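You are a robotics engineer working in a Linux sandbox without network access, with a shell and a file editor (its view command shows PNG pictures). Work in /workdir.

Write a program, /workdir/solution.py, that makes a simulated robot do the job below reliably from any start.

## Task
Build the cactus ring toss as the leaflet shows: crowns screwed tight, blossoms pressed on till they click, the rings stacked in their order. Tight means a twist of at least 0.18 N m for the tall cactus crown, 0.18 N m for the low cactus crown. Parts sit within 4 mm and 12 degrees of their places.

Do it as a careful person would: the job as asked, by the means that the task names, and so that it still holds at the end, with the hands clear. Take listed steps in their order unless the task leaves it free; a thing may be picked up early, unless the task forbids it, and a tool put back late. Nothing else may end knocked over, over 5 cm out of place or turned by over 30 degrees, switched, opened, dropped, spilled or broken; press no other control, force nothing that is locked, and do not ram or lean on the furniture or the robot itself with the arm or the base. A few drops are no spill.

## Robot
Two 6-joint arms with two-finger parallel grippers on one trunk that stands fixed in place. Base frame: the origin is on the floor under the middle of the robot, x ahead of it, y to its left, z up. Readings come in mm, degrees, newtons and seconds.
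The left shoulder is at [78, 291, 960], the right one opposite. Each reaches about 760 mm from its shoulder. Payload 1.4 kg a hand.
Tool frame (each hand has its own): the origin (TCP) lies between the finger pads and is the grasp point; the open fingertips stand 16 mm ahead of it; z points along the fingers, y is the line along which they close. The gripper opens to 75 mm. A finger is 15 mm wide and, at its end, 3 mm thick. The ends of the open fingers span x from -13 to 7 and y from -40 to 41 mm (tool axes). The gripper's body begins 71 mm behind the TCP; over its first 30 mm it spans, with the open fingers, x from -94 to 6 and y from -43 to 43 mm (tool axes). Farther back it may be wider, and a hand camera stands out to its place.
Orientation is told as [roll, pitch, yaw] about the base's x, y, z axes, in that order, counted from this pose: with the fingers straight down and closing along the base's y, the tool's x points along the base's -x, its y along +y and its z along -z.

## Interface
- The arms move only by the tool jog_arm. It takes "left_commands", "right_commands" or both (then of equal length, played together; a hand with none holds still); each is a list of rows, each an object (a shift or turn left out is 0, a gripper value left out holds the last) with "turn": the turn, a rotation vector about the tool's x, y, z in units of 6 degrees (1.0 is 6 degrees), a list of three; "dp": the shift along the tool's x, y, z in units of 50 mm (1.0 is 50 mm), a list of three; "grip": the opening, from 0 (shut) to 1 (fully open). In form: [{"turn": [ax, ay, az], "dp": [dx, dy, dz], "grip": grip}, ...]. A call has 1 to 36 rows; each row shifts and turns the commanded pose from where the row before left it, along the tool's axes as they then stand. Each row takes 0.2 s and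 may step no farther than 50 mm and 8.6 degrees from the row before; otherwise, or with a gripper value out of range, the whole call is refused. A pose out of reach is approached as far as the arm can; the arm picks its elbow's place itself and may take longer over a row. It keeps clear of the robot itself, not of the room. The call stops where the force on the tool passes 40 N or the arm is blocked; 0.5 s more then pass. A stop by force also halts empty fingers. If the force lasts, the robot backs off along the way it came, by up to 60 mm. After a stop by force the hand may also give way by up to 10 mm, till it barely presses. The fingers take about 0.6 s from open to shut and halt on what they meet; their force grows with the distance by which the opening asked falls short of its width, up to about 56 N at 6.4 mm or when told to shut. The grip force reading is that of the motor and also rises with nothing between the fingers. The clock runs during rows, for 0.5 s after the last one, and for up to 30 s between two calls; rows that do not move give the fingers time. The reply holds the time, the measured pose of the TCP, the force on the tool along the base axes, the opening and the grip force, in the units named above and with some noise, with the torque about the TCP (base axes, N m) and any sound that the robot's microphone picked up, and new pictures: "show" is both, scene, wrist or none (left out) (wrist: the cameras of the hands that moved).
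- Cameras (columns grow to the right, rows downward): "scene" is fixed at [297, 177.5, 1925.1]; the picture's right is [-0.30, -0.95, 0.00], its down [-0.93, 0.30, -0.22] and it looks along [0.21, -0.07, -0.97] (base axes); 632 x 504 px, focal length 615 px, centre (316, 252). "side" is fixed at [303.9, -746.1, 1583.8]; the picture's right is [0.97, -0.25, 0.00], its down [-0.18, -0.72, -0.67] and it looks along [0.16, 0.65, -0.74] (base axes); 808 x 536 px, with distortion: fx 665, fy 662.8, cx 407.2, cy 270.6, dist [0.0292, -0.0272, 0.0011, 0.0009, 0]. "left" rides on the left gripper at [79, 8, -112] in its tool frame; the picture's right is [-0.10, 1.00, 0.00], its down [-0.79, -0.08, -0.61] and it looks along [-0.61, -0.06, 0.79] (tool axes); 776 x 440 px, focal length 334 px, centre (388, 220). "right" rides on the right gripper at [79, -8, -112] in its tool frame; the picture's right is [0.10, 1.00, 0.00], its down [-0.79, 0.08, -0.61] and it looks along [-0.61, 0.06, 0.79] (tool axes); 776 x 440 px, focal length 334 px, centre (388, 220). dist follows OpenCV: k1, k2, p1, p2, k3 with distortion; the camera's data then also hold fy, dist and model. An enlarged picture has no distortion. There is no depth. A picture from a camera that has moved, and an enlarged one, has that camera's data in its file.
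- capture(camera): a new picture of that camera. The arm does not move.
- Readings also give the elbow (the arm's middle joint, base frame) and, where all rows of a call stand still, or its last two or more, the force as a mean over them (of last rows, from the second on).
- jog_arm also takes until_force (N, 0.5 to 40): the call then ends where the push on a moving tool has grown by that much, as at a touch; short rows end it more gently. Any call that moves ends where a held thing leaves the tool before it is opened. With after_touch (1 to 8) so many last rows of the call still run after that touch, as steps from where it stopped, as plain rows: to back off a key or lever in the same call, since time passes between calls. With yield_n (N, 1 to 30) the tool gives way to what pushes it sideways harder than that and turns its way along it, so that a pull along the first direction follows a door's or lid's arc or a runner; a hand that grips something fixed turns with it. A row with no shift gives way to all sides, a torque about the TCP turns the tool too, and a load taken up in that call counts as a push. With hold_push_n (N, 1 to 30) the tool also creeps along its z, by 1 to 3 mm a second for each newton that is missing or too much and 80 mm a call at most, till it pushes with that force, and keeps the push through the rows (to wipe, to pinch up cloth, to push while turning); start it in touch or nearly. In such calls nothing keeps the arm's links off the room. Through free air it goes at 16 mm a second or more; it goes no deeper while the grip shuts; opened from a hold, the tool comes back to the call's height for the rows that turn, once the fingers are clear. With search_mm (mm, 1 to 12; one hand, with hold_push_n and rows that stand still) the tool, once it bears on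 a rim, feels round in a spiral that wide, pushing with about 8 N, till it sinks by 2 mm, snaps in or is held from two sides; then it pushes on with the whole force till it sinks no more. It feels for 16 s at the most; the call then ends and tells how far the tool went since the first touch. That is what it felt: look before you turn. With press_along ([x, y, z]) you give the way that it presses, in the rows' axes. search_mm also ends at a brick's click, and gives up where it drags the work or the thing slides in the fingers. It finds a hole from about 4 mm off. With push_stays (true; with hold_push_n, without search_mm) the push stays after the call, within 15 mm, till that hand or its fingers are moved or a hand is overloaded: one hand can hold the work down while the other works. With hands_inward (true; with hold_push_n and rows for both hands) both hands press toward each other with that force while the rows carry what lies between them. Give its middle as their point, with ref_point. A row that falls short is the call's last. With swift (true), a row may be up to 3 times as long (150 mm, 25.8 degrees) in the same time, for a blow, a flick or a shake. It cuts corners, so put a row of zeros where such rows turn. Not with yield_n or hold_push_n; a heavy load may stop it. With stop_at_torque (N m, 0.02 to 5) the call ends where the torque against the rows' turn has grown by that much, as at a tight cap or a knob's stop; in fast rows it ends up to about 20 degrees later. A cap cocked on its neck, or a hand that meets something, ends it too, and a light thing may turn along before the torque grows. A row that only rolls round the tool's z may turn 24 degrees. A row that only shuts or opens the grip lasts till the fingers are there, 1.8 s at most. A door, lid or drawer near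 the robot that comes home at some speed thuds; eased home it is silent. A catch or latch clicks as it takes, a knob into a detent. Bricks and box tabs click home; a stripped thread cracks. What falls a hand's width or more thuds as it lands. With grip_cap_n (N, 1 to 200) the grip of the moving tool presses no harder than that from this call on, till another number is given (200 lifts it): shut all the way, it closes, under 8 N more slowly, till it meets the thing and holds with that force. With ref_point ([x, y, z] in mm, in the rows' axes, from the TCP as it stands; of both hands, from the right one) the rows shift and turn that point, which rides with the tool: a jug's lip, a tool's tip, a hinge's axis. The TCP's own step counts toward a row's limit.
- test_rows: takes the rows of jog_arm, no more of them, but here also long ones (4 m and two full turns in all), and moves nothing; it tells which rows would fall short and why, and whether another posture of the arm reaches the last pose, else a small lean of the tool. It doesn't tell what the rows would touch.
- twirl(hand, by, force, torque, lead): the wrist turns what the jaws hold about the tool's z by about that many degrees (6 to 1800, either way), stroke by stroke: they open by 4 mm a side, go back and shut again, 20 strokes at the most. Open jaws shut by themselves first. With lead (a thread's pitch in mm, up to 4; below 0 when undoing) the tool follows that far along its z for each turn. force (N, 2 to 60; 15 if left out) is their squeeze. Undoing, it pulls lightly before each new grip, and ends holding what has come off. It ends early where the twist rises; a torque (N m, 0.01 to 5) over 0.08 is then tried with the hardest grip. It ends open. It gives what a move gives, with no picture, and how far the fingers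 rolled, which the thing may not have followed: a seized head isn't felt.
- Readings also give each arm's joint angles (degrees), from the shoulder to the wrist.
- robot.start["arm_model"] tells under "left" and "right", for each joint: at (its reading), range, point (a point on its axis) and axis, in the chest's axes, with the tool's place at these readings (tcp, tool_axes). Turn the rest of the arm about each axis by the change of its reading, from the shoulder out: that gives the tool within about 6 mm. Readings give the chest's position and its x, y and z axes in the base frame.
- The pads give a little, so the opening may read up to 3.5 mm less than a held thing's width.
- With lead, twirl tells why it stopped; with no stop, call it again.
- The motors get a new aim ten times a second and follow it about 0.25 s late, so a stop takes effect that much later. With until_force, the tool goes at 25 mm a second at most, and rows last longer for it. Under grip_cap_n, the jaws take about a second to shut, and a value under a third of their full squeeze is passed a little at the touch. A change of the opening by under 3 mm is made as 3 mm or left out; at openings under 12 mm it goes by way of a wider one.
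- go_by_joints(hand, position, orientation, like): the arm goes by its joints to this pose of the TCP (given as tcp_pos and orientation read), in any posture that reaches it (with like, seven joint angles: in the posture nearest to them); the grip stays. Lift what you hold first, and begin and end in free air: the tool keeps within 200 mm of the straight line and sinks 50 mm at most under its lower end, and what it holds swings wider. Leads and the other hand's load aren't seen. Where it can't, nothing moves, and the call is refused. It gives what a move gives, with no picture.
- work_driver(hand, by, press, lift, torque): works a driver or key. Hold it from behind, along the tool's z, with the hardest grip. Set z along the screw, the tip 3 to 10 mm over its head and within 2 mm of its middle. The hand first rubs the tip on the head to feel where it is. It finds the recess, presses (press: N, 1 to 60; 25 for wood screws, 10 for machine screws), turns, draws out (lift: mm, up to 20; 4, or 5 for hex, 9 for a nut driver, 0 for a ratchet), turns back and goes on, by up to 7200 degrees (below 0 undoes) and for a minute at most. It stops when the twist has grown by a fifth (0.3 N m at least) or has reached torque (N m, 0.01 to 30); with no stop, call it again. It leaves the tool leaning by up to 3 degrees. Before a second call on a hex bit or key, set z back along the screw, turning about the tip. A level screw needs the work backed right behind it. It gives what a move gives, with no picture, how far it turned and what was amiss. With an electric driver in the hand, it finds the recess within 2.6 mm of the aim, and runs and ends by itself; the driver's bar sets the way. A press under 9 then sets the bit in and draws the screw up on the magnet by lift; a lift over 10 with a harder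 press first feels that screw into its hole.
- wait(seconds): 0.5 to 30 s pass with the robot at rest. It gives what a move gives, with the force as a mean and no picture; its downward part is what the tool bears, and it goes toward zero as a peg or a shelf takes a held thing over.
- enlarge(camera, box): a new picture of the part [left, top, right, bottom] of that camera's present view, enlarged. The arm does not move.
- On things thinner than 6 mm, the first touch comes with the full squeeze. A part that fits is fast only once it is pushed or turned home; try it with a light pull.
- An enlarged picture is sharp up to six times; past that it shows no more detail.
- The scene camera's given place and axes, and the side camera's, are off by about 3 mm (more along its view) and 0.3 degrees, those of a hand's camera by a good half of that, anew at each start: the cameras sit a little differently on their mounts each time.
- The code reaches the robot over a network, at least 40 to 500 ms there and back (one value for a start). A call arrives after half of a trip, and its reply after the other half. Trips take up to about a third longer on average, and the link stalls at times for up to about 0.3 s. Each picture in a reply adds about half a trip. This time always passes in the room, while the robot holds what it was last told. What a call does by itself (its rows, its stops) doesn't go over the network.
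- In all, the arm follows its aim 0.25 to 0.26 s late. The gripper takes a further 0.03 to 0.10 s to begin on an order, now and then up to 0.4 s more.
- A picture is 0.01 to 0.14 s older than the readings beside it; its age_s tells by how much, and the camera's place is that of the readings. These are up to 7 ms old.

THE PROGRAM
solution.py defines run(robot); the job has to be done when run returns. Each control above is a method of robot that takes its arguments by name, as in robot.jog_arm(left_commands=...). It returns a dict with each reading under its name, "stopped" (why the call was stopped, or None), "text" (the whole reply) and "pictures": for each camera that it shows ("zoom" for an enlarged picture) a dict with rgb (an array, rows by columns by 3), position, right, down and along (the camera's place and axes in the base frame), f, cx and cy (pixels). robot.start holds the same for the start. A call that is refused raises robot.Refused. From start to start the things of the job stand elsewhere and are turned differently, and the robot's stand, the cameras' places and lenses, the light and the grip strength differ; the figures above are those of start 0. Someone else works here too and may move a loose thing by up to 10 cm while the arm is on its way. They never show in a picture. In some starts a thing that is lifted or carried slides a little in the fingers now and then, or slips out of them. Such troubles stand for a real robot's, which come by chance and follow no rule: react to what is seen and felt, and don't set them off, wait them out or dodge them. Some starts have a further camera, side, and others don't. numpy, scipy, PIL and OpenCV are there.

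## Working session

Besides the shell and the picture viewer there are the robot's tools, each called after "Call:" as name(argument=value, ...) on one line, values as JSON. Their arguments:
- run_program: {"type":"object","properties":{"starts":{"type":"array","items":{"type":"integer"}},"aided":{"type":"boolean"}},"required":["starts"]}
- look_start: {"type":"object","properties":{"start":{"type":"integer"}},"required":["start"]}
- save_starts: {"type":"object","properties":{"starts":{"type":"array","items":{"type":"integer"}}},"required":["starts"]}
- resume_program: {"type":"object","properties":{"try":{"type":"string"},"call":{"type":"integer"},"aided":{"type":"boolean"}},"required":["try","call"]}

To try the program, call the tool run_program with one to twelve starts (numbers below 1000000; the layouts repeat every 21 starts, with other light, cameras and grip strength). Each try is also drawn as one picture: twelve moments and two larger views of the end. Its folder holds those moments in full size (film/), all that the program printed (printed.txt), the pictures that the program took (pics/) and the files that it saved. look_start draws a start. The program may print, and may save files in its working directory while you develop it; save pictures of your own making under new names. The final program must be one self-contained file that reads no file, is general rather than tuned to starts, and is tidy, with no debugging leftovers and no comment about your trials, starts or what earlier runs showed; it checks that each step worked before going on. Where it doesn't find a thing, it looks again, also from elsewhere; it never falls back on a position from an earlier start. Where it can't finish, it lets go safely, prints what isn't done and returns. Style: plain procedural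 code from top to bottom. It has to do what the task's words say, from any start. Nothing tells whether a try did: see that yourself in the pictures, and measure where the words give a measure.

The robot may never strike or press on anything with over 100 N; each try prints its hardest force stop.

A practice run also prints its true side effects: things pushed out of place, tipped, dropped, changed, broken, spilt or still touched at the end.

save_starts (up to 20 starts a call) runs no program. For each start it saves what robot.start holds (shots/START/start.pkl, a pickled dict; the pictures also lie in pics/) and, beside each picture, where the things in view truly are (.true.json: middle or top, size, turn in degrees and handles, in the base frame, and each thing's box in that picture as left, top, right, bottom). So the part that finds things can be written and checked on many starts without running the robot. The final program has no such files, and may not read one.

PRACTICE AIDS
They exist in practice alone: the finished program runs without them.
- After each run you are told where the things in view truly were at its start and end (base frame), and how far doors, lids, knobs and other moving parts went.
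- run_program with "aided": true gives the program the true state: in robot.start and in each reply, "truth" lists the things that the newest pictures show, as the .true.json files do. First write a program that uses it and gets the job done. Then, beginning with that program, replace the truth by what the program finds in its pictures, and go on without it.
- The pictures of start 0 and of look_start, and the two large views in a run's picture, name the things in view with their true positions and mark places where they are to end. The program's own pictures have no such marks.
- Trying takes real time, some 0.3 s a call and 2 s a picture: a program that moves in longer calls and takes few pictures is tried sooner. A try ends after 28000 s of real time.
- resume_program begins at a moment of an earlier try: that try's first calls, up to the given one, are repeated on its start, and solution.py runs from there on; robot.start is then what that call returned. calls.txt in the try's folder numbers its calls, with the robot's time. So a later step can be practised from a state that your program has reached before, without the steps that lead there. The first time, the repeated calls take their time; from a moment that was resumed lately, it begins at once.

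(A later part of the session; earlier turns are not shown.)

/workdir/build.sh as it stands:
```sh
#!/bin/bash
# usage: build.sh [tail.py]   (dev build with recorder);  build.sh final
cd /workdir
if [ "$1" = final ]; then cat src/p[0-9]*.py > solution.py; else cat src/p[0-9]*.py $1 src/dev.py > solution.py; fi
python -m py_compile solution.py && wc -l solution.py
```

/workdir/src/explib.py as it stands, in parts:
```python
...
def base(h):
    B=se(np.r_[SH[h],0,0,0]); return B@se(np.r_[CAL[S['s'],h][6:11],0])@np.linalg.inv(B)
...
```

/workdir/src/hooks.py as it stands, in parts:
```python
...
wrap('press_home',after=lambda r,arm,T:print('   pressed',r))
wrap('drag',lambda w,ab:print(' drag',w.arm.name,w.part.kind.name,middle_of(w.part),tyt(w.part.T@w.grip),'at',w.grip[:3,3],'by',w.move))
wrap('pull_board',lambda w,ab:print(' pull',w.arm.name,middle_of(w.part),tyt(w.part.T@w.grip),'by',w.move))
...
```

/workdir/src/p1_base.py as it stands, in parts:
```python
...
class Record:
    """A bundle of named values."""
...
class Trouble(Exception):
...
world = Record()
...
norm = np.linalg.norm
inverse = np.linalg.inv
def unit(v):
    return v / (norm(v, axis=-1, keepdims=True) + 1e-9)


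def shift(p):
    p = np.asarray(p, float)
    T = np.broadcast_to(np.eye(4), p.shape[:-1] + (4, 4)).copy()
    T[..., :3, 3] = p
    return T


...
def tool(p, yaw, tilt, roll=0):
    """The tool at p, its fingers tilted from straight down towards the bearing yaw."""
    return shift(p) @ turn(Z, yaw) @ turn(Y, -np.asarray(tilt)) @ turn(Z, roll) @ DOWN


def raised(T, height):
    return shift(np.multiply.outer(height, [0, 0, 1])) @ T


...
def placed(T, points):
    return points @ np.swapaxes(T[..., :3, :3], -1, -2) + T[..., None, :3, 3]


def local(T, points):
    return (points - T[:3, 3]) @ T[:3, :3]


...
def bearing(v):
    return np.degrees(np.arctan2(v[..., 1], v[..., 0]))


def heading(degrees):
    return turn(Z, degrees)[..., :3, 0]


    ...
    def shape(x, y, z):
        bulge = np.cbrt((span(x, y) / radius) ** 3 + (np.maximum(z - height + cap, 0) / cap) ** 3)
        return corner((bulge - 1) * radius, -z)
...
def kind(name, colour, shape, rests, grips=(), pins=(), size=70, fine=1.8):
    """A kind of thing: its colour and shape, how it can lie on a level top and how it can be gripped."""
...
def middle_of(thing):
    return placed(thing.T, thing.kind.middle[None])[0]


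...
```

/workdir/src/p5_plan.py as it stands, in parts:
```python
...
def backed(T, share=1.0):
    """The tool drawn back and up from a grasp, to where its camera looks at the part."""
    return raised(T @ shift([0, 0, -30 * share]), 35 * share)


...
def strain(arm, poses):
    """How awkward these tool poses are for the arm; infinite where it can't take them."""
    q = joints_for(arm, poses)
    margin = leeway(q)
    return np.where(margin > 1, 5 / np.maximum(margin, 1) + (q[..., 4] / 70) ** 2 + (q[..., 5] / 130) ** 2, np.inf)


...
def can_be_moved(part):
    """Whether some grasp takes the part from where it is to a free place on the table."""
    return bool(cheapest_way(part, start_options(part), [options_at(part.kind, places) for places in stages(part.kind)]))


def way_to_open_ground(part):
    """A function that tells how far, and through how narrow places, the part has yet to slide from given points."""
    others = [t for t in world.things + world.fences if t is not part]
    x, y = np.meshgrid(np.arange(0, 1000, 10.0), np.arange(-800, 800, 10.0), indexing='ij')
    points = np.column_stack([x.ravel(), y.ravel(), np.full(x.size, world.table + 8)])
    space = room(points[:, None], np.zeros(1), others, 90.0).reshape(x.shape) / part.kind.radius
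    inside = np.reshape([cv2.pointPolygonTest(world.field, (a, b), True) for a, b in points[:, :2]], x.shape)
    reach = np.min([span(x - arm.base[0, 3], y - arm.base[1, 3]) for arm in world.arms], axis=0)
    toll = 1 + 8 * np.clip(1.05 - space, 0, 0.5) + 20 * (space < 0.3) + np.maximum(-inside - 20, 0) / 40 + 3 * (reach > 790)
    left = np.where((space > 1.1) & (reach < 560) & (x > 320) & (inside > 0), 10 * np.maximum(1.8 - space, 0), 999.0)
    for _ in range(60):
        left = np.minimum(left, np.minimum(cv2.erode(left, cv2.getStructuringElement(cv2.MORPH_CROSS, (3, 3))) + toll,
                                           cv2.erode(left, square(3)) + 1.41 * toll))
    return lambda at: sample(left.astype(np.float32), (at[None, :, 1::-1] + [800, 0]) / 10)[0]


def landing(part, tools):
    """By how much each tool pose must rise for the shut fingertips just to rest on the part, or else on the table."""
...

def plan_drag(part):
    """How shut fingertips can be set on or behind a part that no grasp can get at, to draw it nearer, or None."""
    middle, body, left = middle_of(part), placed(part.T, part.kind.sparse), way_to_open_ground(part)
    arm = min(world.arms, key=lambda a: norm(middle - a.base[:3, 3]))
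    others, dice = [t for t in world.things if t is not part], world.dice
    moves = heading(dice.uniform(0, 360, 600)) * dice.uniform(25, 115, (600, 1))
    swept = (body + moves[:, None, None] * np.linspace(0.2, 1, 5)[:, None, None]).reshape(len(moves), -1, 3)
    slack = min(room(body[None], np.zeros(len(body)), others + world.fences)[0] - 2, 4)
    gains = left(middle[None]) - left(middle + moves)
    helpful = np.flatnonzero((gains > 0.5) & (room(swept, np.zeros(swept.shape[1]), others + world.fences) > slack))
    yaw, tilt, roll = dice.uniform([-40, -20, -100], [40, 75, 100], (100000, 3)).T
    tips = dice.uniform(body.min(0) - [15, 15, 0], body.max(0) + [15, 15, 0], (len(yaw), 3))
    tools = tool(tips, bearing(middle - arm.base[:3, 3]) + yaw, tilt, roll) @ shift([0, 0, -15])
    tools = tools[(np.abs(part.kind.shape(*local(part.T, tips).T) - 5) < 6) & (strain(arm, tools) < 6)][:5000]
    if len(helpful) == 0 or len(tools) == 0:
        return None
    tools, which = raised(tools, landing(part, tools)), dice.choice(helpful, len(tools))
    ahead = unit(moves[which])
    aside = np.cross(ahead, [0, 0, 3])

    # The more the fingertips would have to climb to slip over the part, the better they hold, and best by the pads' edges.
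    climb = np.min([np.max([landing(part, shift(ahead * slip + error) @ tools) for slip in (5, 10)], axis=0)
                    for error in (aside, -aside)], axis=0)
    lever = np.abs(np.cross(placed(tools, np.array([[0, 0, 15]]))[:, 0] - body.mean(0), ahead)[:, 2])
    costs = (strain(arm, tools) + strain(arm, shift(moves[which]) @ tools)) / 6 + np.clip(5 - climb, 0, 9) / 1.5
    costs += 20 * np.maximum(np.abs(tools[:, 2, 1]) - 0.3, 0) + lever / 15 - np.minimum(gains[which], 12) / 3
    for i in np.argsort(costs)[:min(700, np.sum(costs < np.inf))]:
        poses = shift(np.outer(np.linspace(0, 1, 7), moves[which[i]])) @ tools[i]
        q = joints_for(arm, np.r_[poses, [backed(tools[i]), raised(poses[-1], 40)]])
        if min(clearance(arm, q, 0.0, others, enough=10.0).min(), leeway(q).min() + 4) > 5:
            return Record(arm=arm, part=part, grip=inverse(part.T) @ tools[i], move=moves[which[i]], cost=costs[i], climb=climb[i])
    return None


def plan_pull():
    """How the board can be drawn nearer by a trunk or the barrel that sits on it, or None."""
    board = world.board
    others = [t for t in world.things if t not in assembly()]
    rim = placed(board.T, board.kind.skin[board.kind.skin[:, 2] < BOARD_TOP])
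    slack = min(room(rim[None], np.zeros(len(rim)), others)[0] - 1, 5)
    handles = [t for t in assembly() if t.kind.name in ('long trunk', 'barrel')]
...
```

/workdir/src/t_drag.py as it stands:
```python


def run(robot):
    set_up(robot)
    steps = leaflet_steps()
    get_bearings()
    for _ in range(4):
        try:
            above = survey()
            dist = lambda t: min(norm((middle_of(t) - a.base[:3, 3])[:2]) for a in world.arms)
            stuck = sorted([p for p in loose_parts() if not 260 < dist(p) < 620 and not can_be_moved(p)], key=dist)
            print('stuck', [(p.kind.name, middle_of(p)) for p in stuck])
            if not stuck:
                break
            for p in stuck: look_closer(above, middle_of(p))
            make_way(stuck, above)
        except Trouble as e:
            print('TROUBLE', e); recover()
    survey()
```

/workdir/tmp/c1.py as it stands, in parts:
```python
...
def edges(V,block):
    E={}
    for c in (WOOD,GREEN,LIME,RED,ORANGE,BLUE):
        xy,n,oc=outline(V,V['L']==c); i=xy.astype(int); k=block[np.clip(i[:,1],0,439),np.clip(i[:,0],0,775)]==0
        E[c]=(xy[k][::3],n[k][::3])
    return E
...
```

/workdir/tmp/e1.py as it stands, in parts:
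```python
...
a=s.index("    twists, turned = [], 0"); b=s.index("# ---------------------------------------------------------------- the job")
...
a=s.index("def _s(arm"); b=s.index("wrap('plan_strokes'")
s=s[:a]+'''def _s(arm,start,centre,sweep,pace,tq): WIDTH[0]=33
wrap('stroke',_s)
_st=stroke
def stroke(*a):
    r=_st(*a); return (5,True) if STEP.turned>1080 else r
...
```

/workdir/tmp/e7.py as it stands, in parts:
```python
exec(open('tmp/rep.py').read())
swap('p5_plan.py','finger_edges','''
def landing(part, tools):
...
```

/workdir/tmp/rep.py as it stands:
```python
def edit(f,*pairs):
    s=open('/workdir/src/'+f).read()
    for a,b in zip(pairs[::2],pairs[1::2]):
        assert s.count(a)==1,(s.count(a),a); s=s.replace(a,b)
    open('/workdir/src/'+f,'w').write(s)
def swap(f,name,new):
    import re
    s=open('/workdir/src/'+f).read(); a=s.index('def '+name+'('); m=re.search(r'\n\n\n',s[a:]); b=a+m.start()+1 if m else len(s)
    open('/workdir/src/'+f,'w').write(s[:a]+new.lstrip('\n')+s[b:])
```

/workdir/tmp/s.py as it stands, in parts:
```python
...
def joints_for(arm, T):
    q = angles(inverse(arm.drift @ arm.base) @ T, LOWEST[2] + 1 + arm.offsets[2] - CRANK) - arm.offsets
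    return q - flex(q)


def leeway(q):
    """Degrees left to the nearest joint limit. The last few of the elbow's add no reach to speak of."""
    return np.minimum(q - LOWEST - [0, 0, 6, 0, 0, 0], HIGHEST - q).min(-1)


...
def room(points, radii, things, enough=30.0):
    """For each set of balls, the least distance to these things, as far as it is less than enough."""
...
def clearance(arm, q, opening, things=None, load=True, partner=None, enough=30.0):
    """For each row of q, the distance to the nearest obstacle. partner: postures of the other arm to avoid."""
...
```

View /workdir/tmp/a.png

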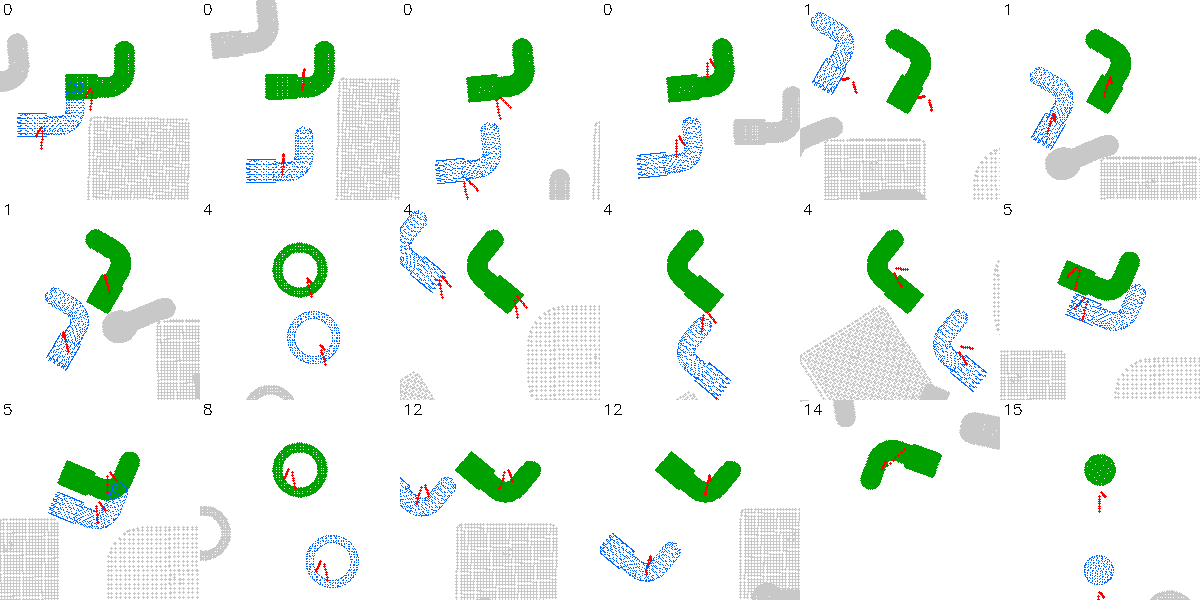

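```bash
cd /workdir && cat > tmp/e8.py <<'E'
exec(open('tmp/rep.py').read())
edit('p5_plan.py',"""    toll = 1 + 8 * np.clip(1.05 - space, 0, 0.5) + 20 * (space < 0.3) + np.maximum(-inside - 20, 0) / 40 + 3 * (reach > 790)
""","""    toll = 1 + 8 * np.clip(1.05 - space, 0, 0.5) + 20 * np.clip(3 - 4 * space, 0, 1)
    toll += np.maximum(-inside - 20, 0) / 40 + np.maximum(reach - 700, 0) / 15
""")
swap('p5_plan.py','plan_drag','''
def plan_drag(part):
    """How shut fingertips can be set on or behind a part that no grasp can get at, to draw it nearer, or None."""
    middle, body, left = middle_of(part), placed(part.T, part.kind.sparse), way_to_open_ground(part)
    arm = min(world.arms, key=lambda a: norm(middle - a.base[:3, 3]))
    others, dice, out = [t for t in world.things if t is not part], world.dice, (middle - arm.base[:3, 3]) * [1, 1, 0]
    moves = heading(dice.uniform(0, 360, 600)) * dice.uniform(25, 115, (600, 1))
    swept = (body + moves[:, None, None] * np.linspace(0.2, 1, 5)[:, None, None]).reshape(len(moves), -1, 3)
    slack = min(room(body[None], np.zeros(len(body)), others + world.fences)[0] - 2, 4)
    gains = left(middle[None]) - left(middle + moves)
    moves, gains = (values[(gains > -1) & (norm(out + moves, axis=1) < max(norm(out) - 10, 690))
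                           & (room(swept, np.zeros(swept.shape[1]), others + world.fences) > slack)] for values in (moves, gains))
    tips = dice.uniform(body.min(0) - [15, 15, 0], body.max(0) + [15, 15, 0], (250000, 3))
    tips = tips[np.abs(part.kind.shape(*local(part.T, tips).T) - 4) < 5]
    yaw, tilt, roll = dice.uniform([-40, -20 if norm(out) < 620 else 35, -90], [40, 75, 90], (len(tips), 3)).T
    tools = tool(tips, bearing(out) + yaw, tilt, roll) @ shift([0, 0, -15])
    tools = tools[strain(arm, tools) < 6][:6000]
    if len(moves) == 0 or len(tools) == 0:
        return None
    tools, which = raised(tools, landing(part, tools)), dice.integers(len(moves), size=len(tools))
    moves, gains, tips = moves[which], gains[which], placed(tools, np.array([[0, 0, 15]]))[:, 0]

    # The more the fingertips would have to climb to slip over the part, the better they hold; best by the pads' edges.
    climb = np.min([np.max([landing(part, shift(unit(moves) * slip + np.cross(unit(moves), [0, 0, error])) @ tools)
                            for slip in (5, 10)], axis=0) for error in (-3, 3)], axis=0)
    climb[tips[:, 2] + climb < body[:, 2].max() / 4 + world.table * 3 / 4 + 6] = -np.inf  # on bare table
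    lever = np.abs(np.cross(tips - body.mean(0), unit(moves))[:, 2])
    costs = (strain(arm, tools) + strain(arm, shift(moves) @ tools)) / 6 + np.maximum(5 - climb, 0) / 1.2
    costs += 10 * np.maximum(np.abs(tools[:, 2, 1]) - 0.3, 0) + lever / 15 - np.minimum(gains, 15) / 6
    ways, start = [], part.T
    for i in np.argsort(costs)[:min(700, np.sum(costs < np.inf))]:
        poses = shift(np.outer(np.linspace(0, 1, 7), moves[i])) @ tools[i]
        if len(ways) < 6 and all(norm(moves[i] - way.move) > 20 for way in ways):
            q = joints_for(arm, np.r_[poses, [backed(tools[i]), raised(poses[-1], 40)]])
            if min(clearance(arm, q, 0.0, others, enough=10.0).min(), leeway(q).min() + 4) > 5:
                part.T = shift(moves[i]) @ start
                ways.append(Record(arm=arm, part=part, grip=inverse(start) @ tools[i], move=moves[i],
                                   cost=costs[i] - 1.5 * can_be_moved(part), climb=climb[i]))
                part.T = start
    return min(ways, key=lambda way: way.cost, default=None)
''')
E
python tmp/e8.py; timeout 500 python tmp/d9.py 0 1 4 5 6 8 11 12 14 15
```

```text
0 cactus arm [797.5 344.6 732.7] 737 y-9 t61 s4 cost -2.2 climb 5.6 tip z 29 move [-51.5  93.3] 4.1s
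0 cactus arm [746.  437.9 732.7] 698 y12 t55 s8 cost -3.9 climb 5.0 tip z 23 move [-101.3   12. ] 5.2s
0 cactus arm [802.9 461.4 732.7] 758 y-4 t68 s35 cost 1.9 climb 3.3 tip z 29 move [-53.5  32.5] 4.9s
0 cactus arm [749.4 493.9 732.7] 714 y2 t55 s-2 cost 0.1 climb 3.8 tip z 25 move [-52.5  16. ] 4.7s
0 cactus arm [697.  509.9 732.7] 669 y5 t54 s2 cost -3.8 climb 5.8 tip z 14 move [-81.2  34.8] 4.8s
1 cactus arm [712.2 285.3 735.1] 646 y-0 t42 s-2 cost -2.3 climb 5.8 tip z 15 move [-31.6   5. ] 4.1s
1 cactus arm [680.7 290.2 735.1] 614 y3 t43 s-7 cost -2.3 climb 5.9 tip z 30 move [65.6 27.1] 4.1s
1 cactus arm [746.3 317.4 735.1] 680 y-9 t47 s6 cost -2.2 climb 5.7 tip z 24 move [-36.8  55.8] 4.5s
1 cactus arm [709.5 373.2 735.1] 648 y-16 t40 s10 cost -1.8 climb 5.1 tip z 20 move [-29.3 100.5] 4.4s
1 cactus arm [680.3 473.6 735.1] 639 y9 t45 s0 cost -3.9 climb 5.2 tip z 30 move [-78.6  -6.7] 4.3s
4 red ring [ 750.  -228.9  724.1] 695 y-5 t54 s-11 cost -2.5 climb 5.4 tip z 9 move [-106.7  -17.1] 2.6s
4 cactus arm [791.9 301.9 733. ] 736 y-6 t56 s19 cost -0.1 climb 6.8 tip z 24 move [-20.5  88.2] 3.3s
4 cactus arm [771.3 390.1 733. ] 722 y-13 t54 s19 cost -1.3 climb 6.5 tip z 29 move [-92.2 -62.4] 3.0s
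4 cactus arm [679.1 327.7 733. ] 624 y25 t55 s-2 cost -3.9 climb 5.2 tip z 31 move [-89.4 -59.5] 3.1s
5 cactus arm [769.  124.4 740. ] 738 y-1 t56 s-39 cost 1.1 climb 5.1 tip z 29 move [-3.1 78.3] 4.7s
5 cactus arm [765.9 202.7 740. ] 721 y-32 t63 s15 cost -1.4 climb 5.0 tip z 31 move [-37.8 104.4] 4.4s
5 cactus arm [728.1 307.1 740. ] 677 y1 t44 s-16 cost -3.8 climb 6.8 tip z 20 move [-79.5  25. ] 4.2s
6 cactus arm [788.3 410.2 733.4] 742 y1 t64 s28 cost 0.3 climb 4.4 tip z 28 move [-94.1  38.3] 4.7s
6 cactus arm [694.2 448.5 733.4] 657 y-8 t54 s17 cost -3.1 climb 5.0 tip z 20 move [-90.9  27.8] 4.3s
8 blue ring [ 738.2 -513.4  724. ] 700 y-5 t51 s-13 cost -1.6 climb 4.4 tip z 10 move [-99.2 -52.4] 2.5s
11 cactus arm [789.9 289.8 733.8] 730 y-0 t57 s-11 cost -2.2 climb 3.8 tip z 22 move [-99.3  52.1] 4.8s
12 cactus arm [735.1 359.3 733.9] 686 y-20 t49 s14 cost -0.1 climb 6.5 tip z 21 move [-9.9 28.5] 4.5s
12 cactus arm [725.2 387.8 733.9] 679 y-7 t56 s12 cost -0.7 climb 7.1 tip z 21 move [-14.   56.1] 4.8s
12 cactus arm [711.2 443.9 733.9] 675 y15 t48 s2 cost -2.3 climb 5.0 tip z 22 move [-64.9  56.1] 4.6s
14 cactus arm [221.3 130.4 731.2] 223 y162 t15 s-15 cost -0.5 climb 3.6 tip z 19 move [ 82.4 -28.7] 3.0s
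15 long trunk [ 753.1 -307.   742.6] 696 y16 t62 s6 cost 0.1 climb 1.6 tip z 44 move [-104.6   15.9] 3.0s
```

View /workdir/tmp/a.png

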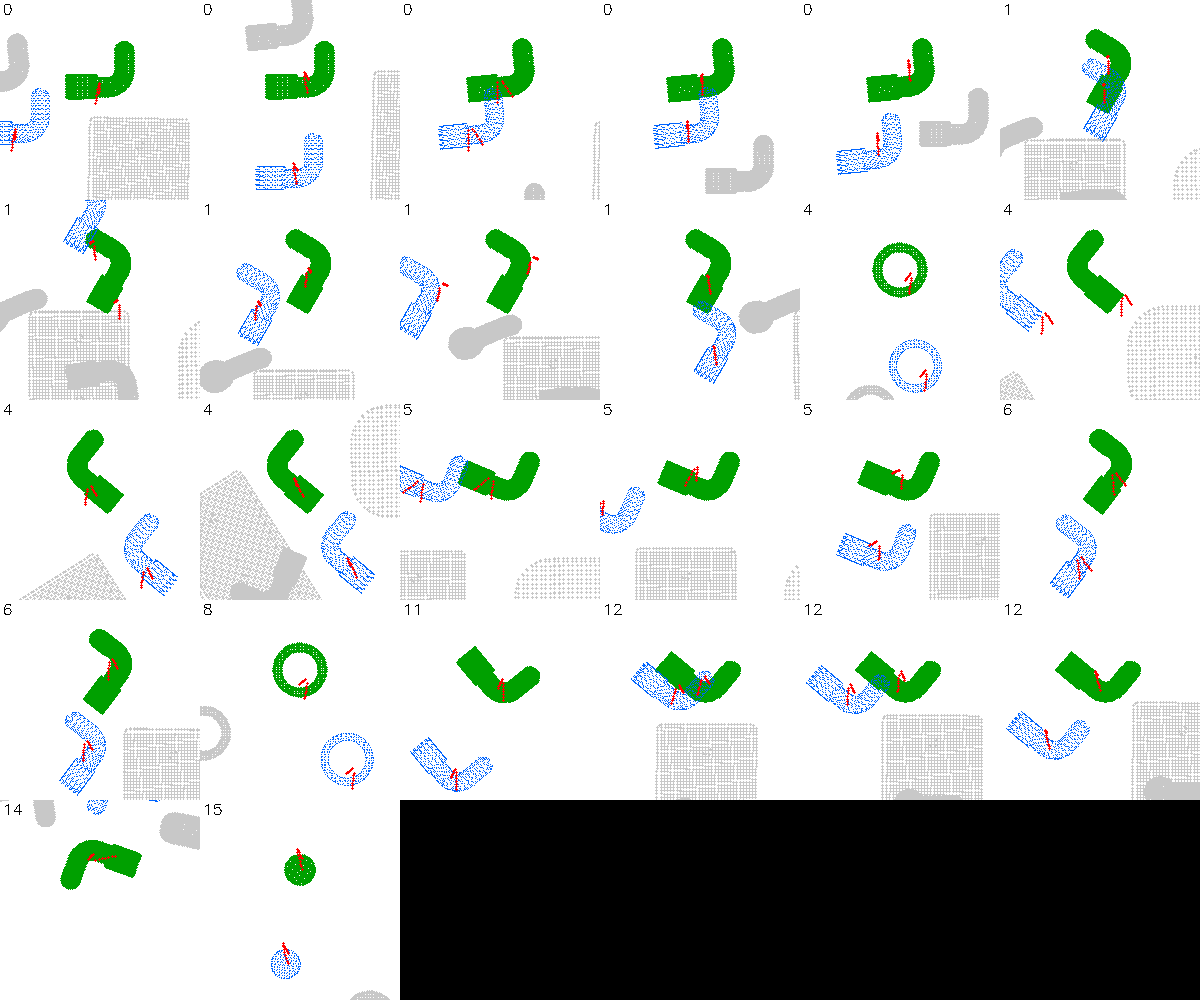

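```bash
cd /workdir && cat > tmp/e9.py <<'E'
exec(open('tmp/rep.py').read())
edit('p5_plan.py',"np.maximum(-inside - 20, 0) / 40 + np","np.maximum(-inside, 0) / 25 + 30 * (inside < -45) + np",
"+ np.maximum(5 - climb, 0) / 1.2\n","\n    costs += np.maximum(5 - climb, 0) / 1.5 + np.maximum(13 - climb, 0) / 5\n",
"np.minimum(gains, 15) / 6","np.minimum(gains, 18) / 4",
"(gains > -1)","(gains > 0)")
edit('p5_plan.py',"/ 6 \n","/ 6\n")
E
python tmp/e9.py; timeout 500 python tmp/d9.py 1 4 5 12 14 15 8; sed -i 's/for _ in range(4):/for _ in range(5):/' src/t_drag.py; sed -i "s/'by',w.move))\nwrap('pull/X/; s/'at',w.grip\[:3,3\],'by',w.move/'at',w.grip[:3,3],'by',w.move,'climb %.1f'%w.climb/" src/hooks.py; ./build.sh src/t_drag.py
```

```text
1 cactus arm [712.2 285.3 735.1] 646 y27 t41 s-13 cost -3.5 climb 15.8 tip z 11 move [19.8 92.5] 4.5s
1 cactus arm [732.1 377.8 735.1] 671 y-22 t51 s-5 cost -1.0 climb 5.9 tip z 28 move [-34.6  44.6] 4.5s
1 cactus arm [697.5 422.4 735.1] NONE
4 red ring [ 750.  -228.9  724.1] 695 y5 t50 s13 cost -0.1 climb 4.5 tip z 10 move [-24.2 -30. ] 2.7s
4 cactus arm [791.9 301.9 733. ] 736 y-6 t56 s19 cost -0.9 climb 6.8 tip z 24 move [-20.5  88.2] 3.5s
4 cactus arm [771.3 390.1 733. ] 722 y21 t60 s-13 cost -0.6 climb 5.9 tip z 27 move [-36.1 -49.5] 3.3s
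4 cactus arm [735.3 340.6 733. ] 681 y14 t47 s-13 cost -2.2 climb 5.6 tip z 28 move [-94.5 -29.5] 3.3s
5 cactus arm [769.  124.4 740. ] 738 y-1 t57 s-39 cost 1.3 climb 4.6 tip z 28 move [-15.1  79.8] 4.7s
5 cactus arm [753.9 204.3 740. ] 708 y-32 t57 s16 cost -2.7 climb 8.0 tip z 26 move [-21.5  94. ] 5.4s
5 cactus arm [732.4 298.3 740. ] 681 y-2 t47 s13 cost -4.6 climb 6.6 tip z 21 move [-76.3  50. ] 5.0s
12 cactus arm [735.1 359.3 733.9] 686 y26 t48 s-21 cost -0.7 climb 17.2 tip z 18 move [  2.7 -70.5] 4.7s
12 cactus arm [737.8 288.8 733.9] 686 y6 t57 s-20 cost 1.0 climb 5.7 tip z 31 move [-36.8 -27.2] 4.0s
12 cactus arm [701.  261.7 733.9] 650 y-12 t41 s-13 cost 0.5 climb 8.7 tip z 15 move [-26.1  -7.1] 2.4s
12 cactus arm [674.8 254.5 733.9] NONE
14 cactus arm [221.3 130.4 731.2] 223 y162 t15 s-15 cost -0.7 climb 3.5 tip z 19 move [104.1 -22.4] 3.5s
15 long trunk [ 753.1 -307.   742.6] 696 y15 t59 s6 cost 0.6 climb 3.1 tip z 41 move [-86.   -4.5] 3.9s
8 blue ring [ 738.2 -513.4  724. ] 700 y18 t51 s-20 cost -0.7 climb 4.7 tip z 10 move [-69.7  34.5] 3.1s
2230 solution.py
```

```bash
cd /workdir; ls; ls src tmp | head -120; wc -l src/*.py; cat build.sh
```

```text
__pycache__
build.sh
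exp
maps
pics
runs
shots
solution.py
src
start0
tmp
src:
__pycache__
dev.py
devlib.py
draw.py
explib.py
hooks.py
p1_base.py
p2_vision.py
p3_arms.py
p4_look.py
p5_plan.py
p6_work.py
replay.py
t_back.py
t_cal.py
t_drag.py
t_part.py
t_resume.py

tmp:
004_start16.png
004_start9.png
W0.pkl
W1.pkl
a.png
anch0.pkl
anch14.pkl
anch15.pkl
anch16.pkl
anch17.pkl
anch3.pkl
anch4.pkl
anch5.pkl
anch6.pkl
anchor.py
b.png
bk.py
bk2.py
c1.py
c2.py
cal.pkl
cal.py
cal2.py
cal3.py
cal4.py
cal5.py
caldata.pkl
calls.py
cams.pkl
cams2.pkl
cmd.py
col.py
ctr.py
ctr2.py
d1.py
d10.py
d11.py
d2.py
d3.py
d4.py
d5.py
d6.py
d7.py
d8.py
d9.py
dA.txt
dB.txt
dh.py
dry.py
dryhook.py
e.py
e1.py
e2.py
e3.py
e4.py
e5.py
e6.py
e7.py
e8.py
e9.py
ev.sh
h_press.py
h_screw.py
k2.py
k3.py
k4.py
k5.py
k6.py
kin.py
l2.py
l3.py
l4.py
lay.py
lg.sh
loose.py
m1.py
m2.py
m3.py
mem.txt
mkmap.py
mkw.py
mont.py
o1.txt
o2.txt
odd.png
ov.py
pl.py
pp.py
r1.py
r2.py
r3.py
r4.py
reach.py
rep.py
resume.json
rp.py
s.py
sh.py
sheet.py
    35 src/dev.py
    46 src/devlib.py
    23 src/draw.py
    75 src/explib.py
    84 src/hooks.py
   301 src/p1_base.py
   436 src/p2_vision.py
   337 src/p3_arms.py
   296 src/p4_look.py
   301 src/p5_plan.py
   505 src/p6_work.py
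    24 src/replay.py
    12 src/t_back.py
     5 src/t_cal.py
    19 src/t_drag.py
    16 src/t_part.py
    25 src/t_resume.py
  2540 total
#!/bin/bash
# usage: build.sh [tail.py]   (dev build with recorder);  build.sh final
cd /workdir
if [ "$1" = final ]; then cat src/p[0-9]*.py > solution.py; else cat src/p[0-9]*.py $1 src/dev.py > solution.py; fi
python -m py_compile solution.py && wc -l solution.py
```

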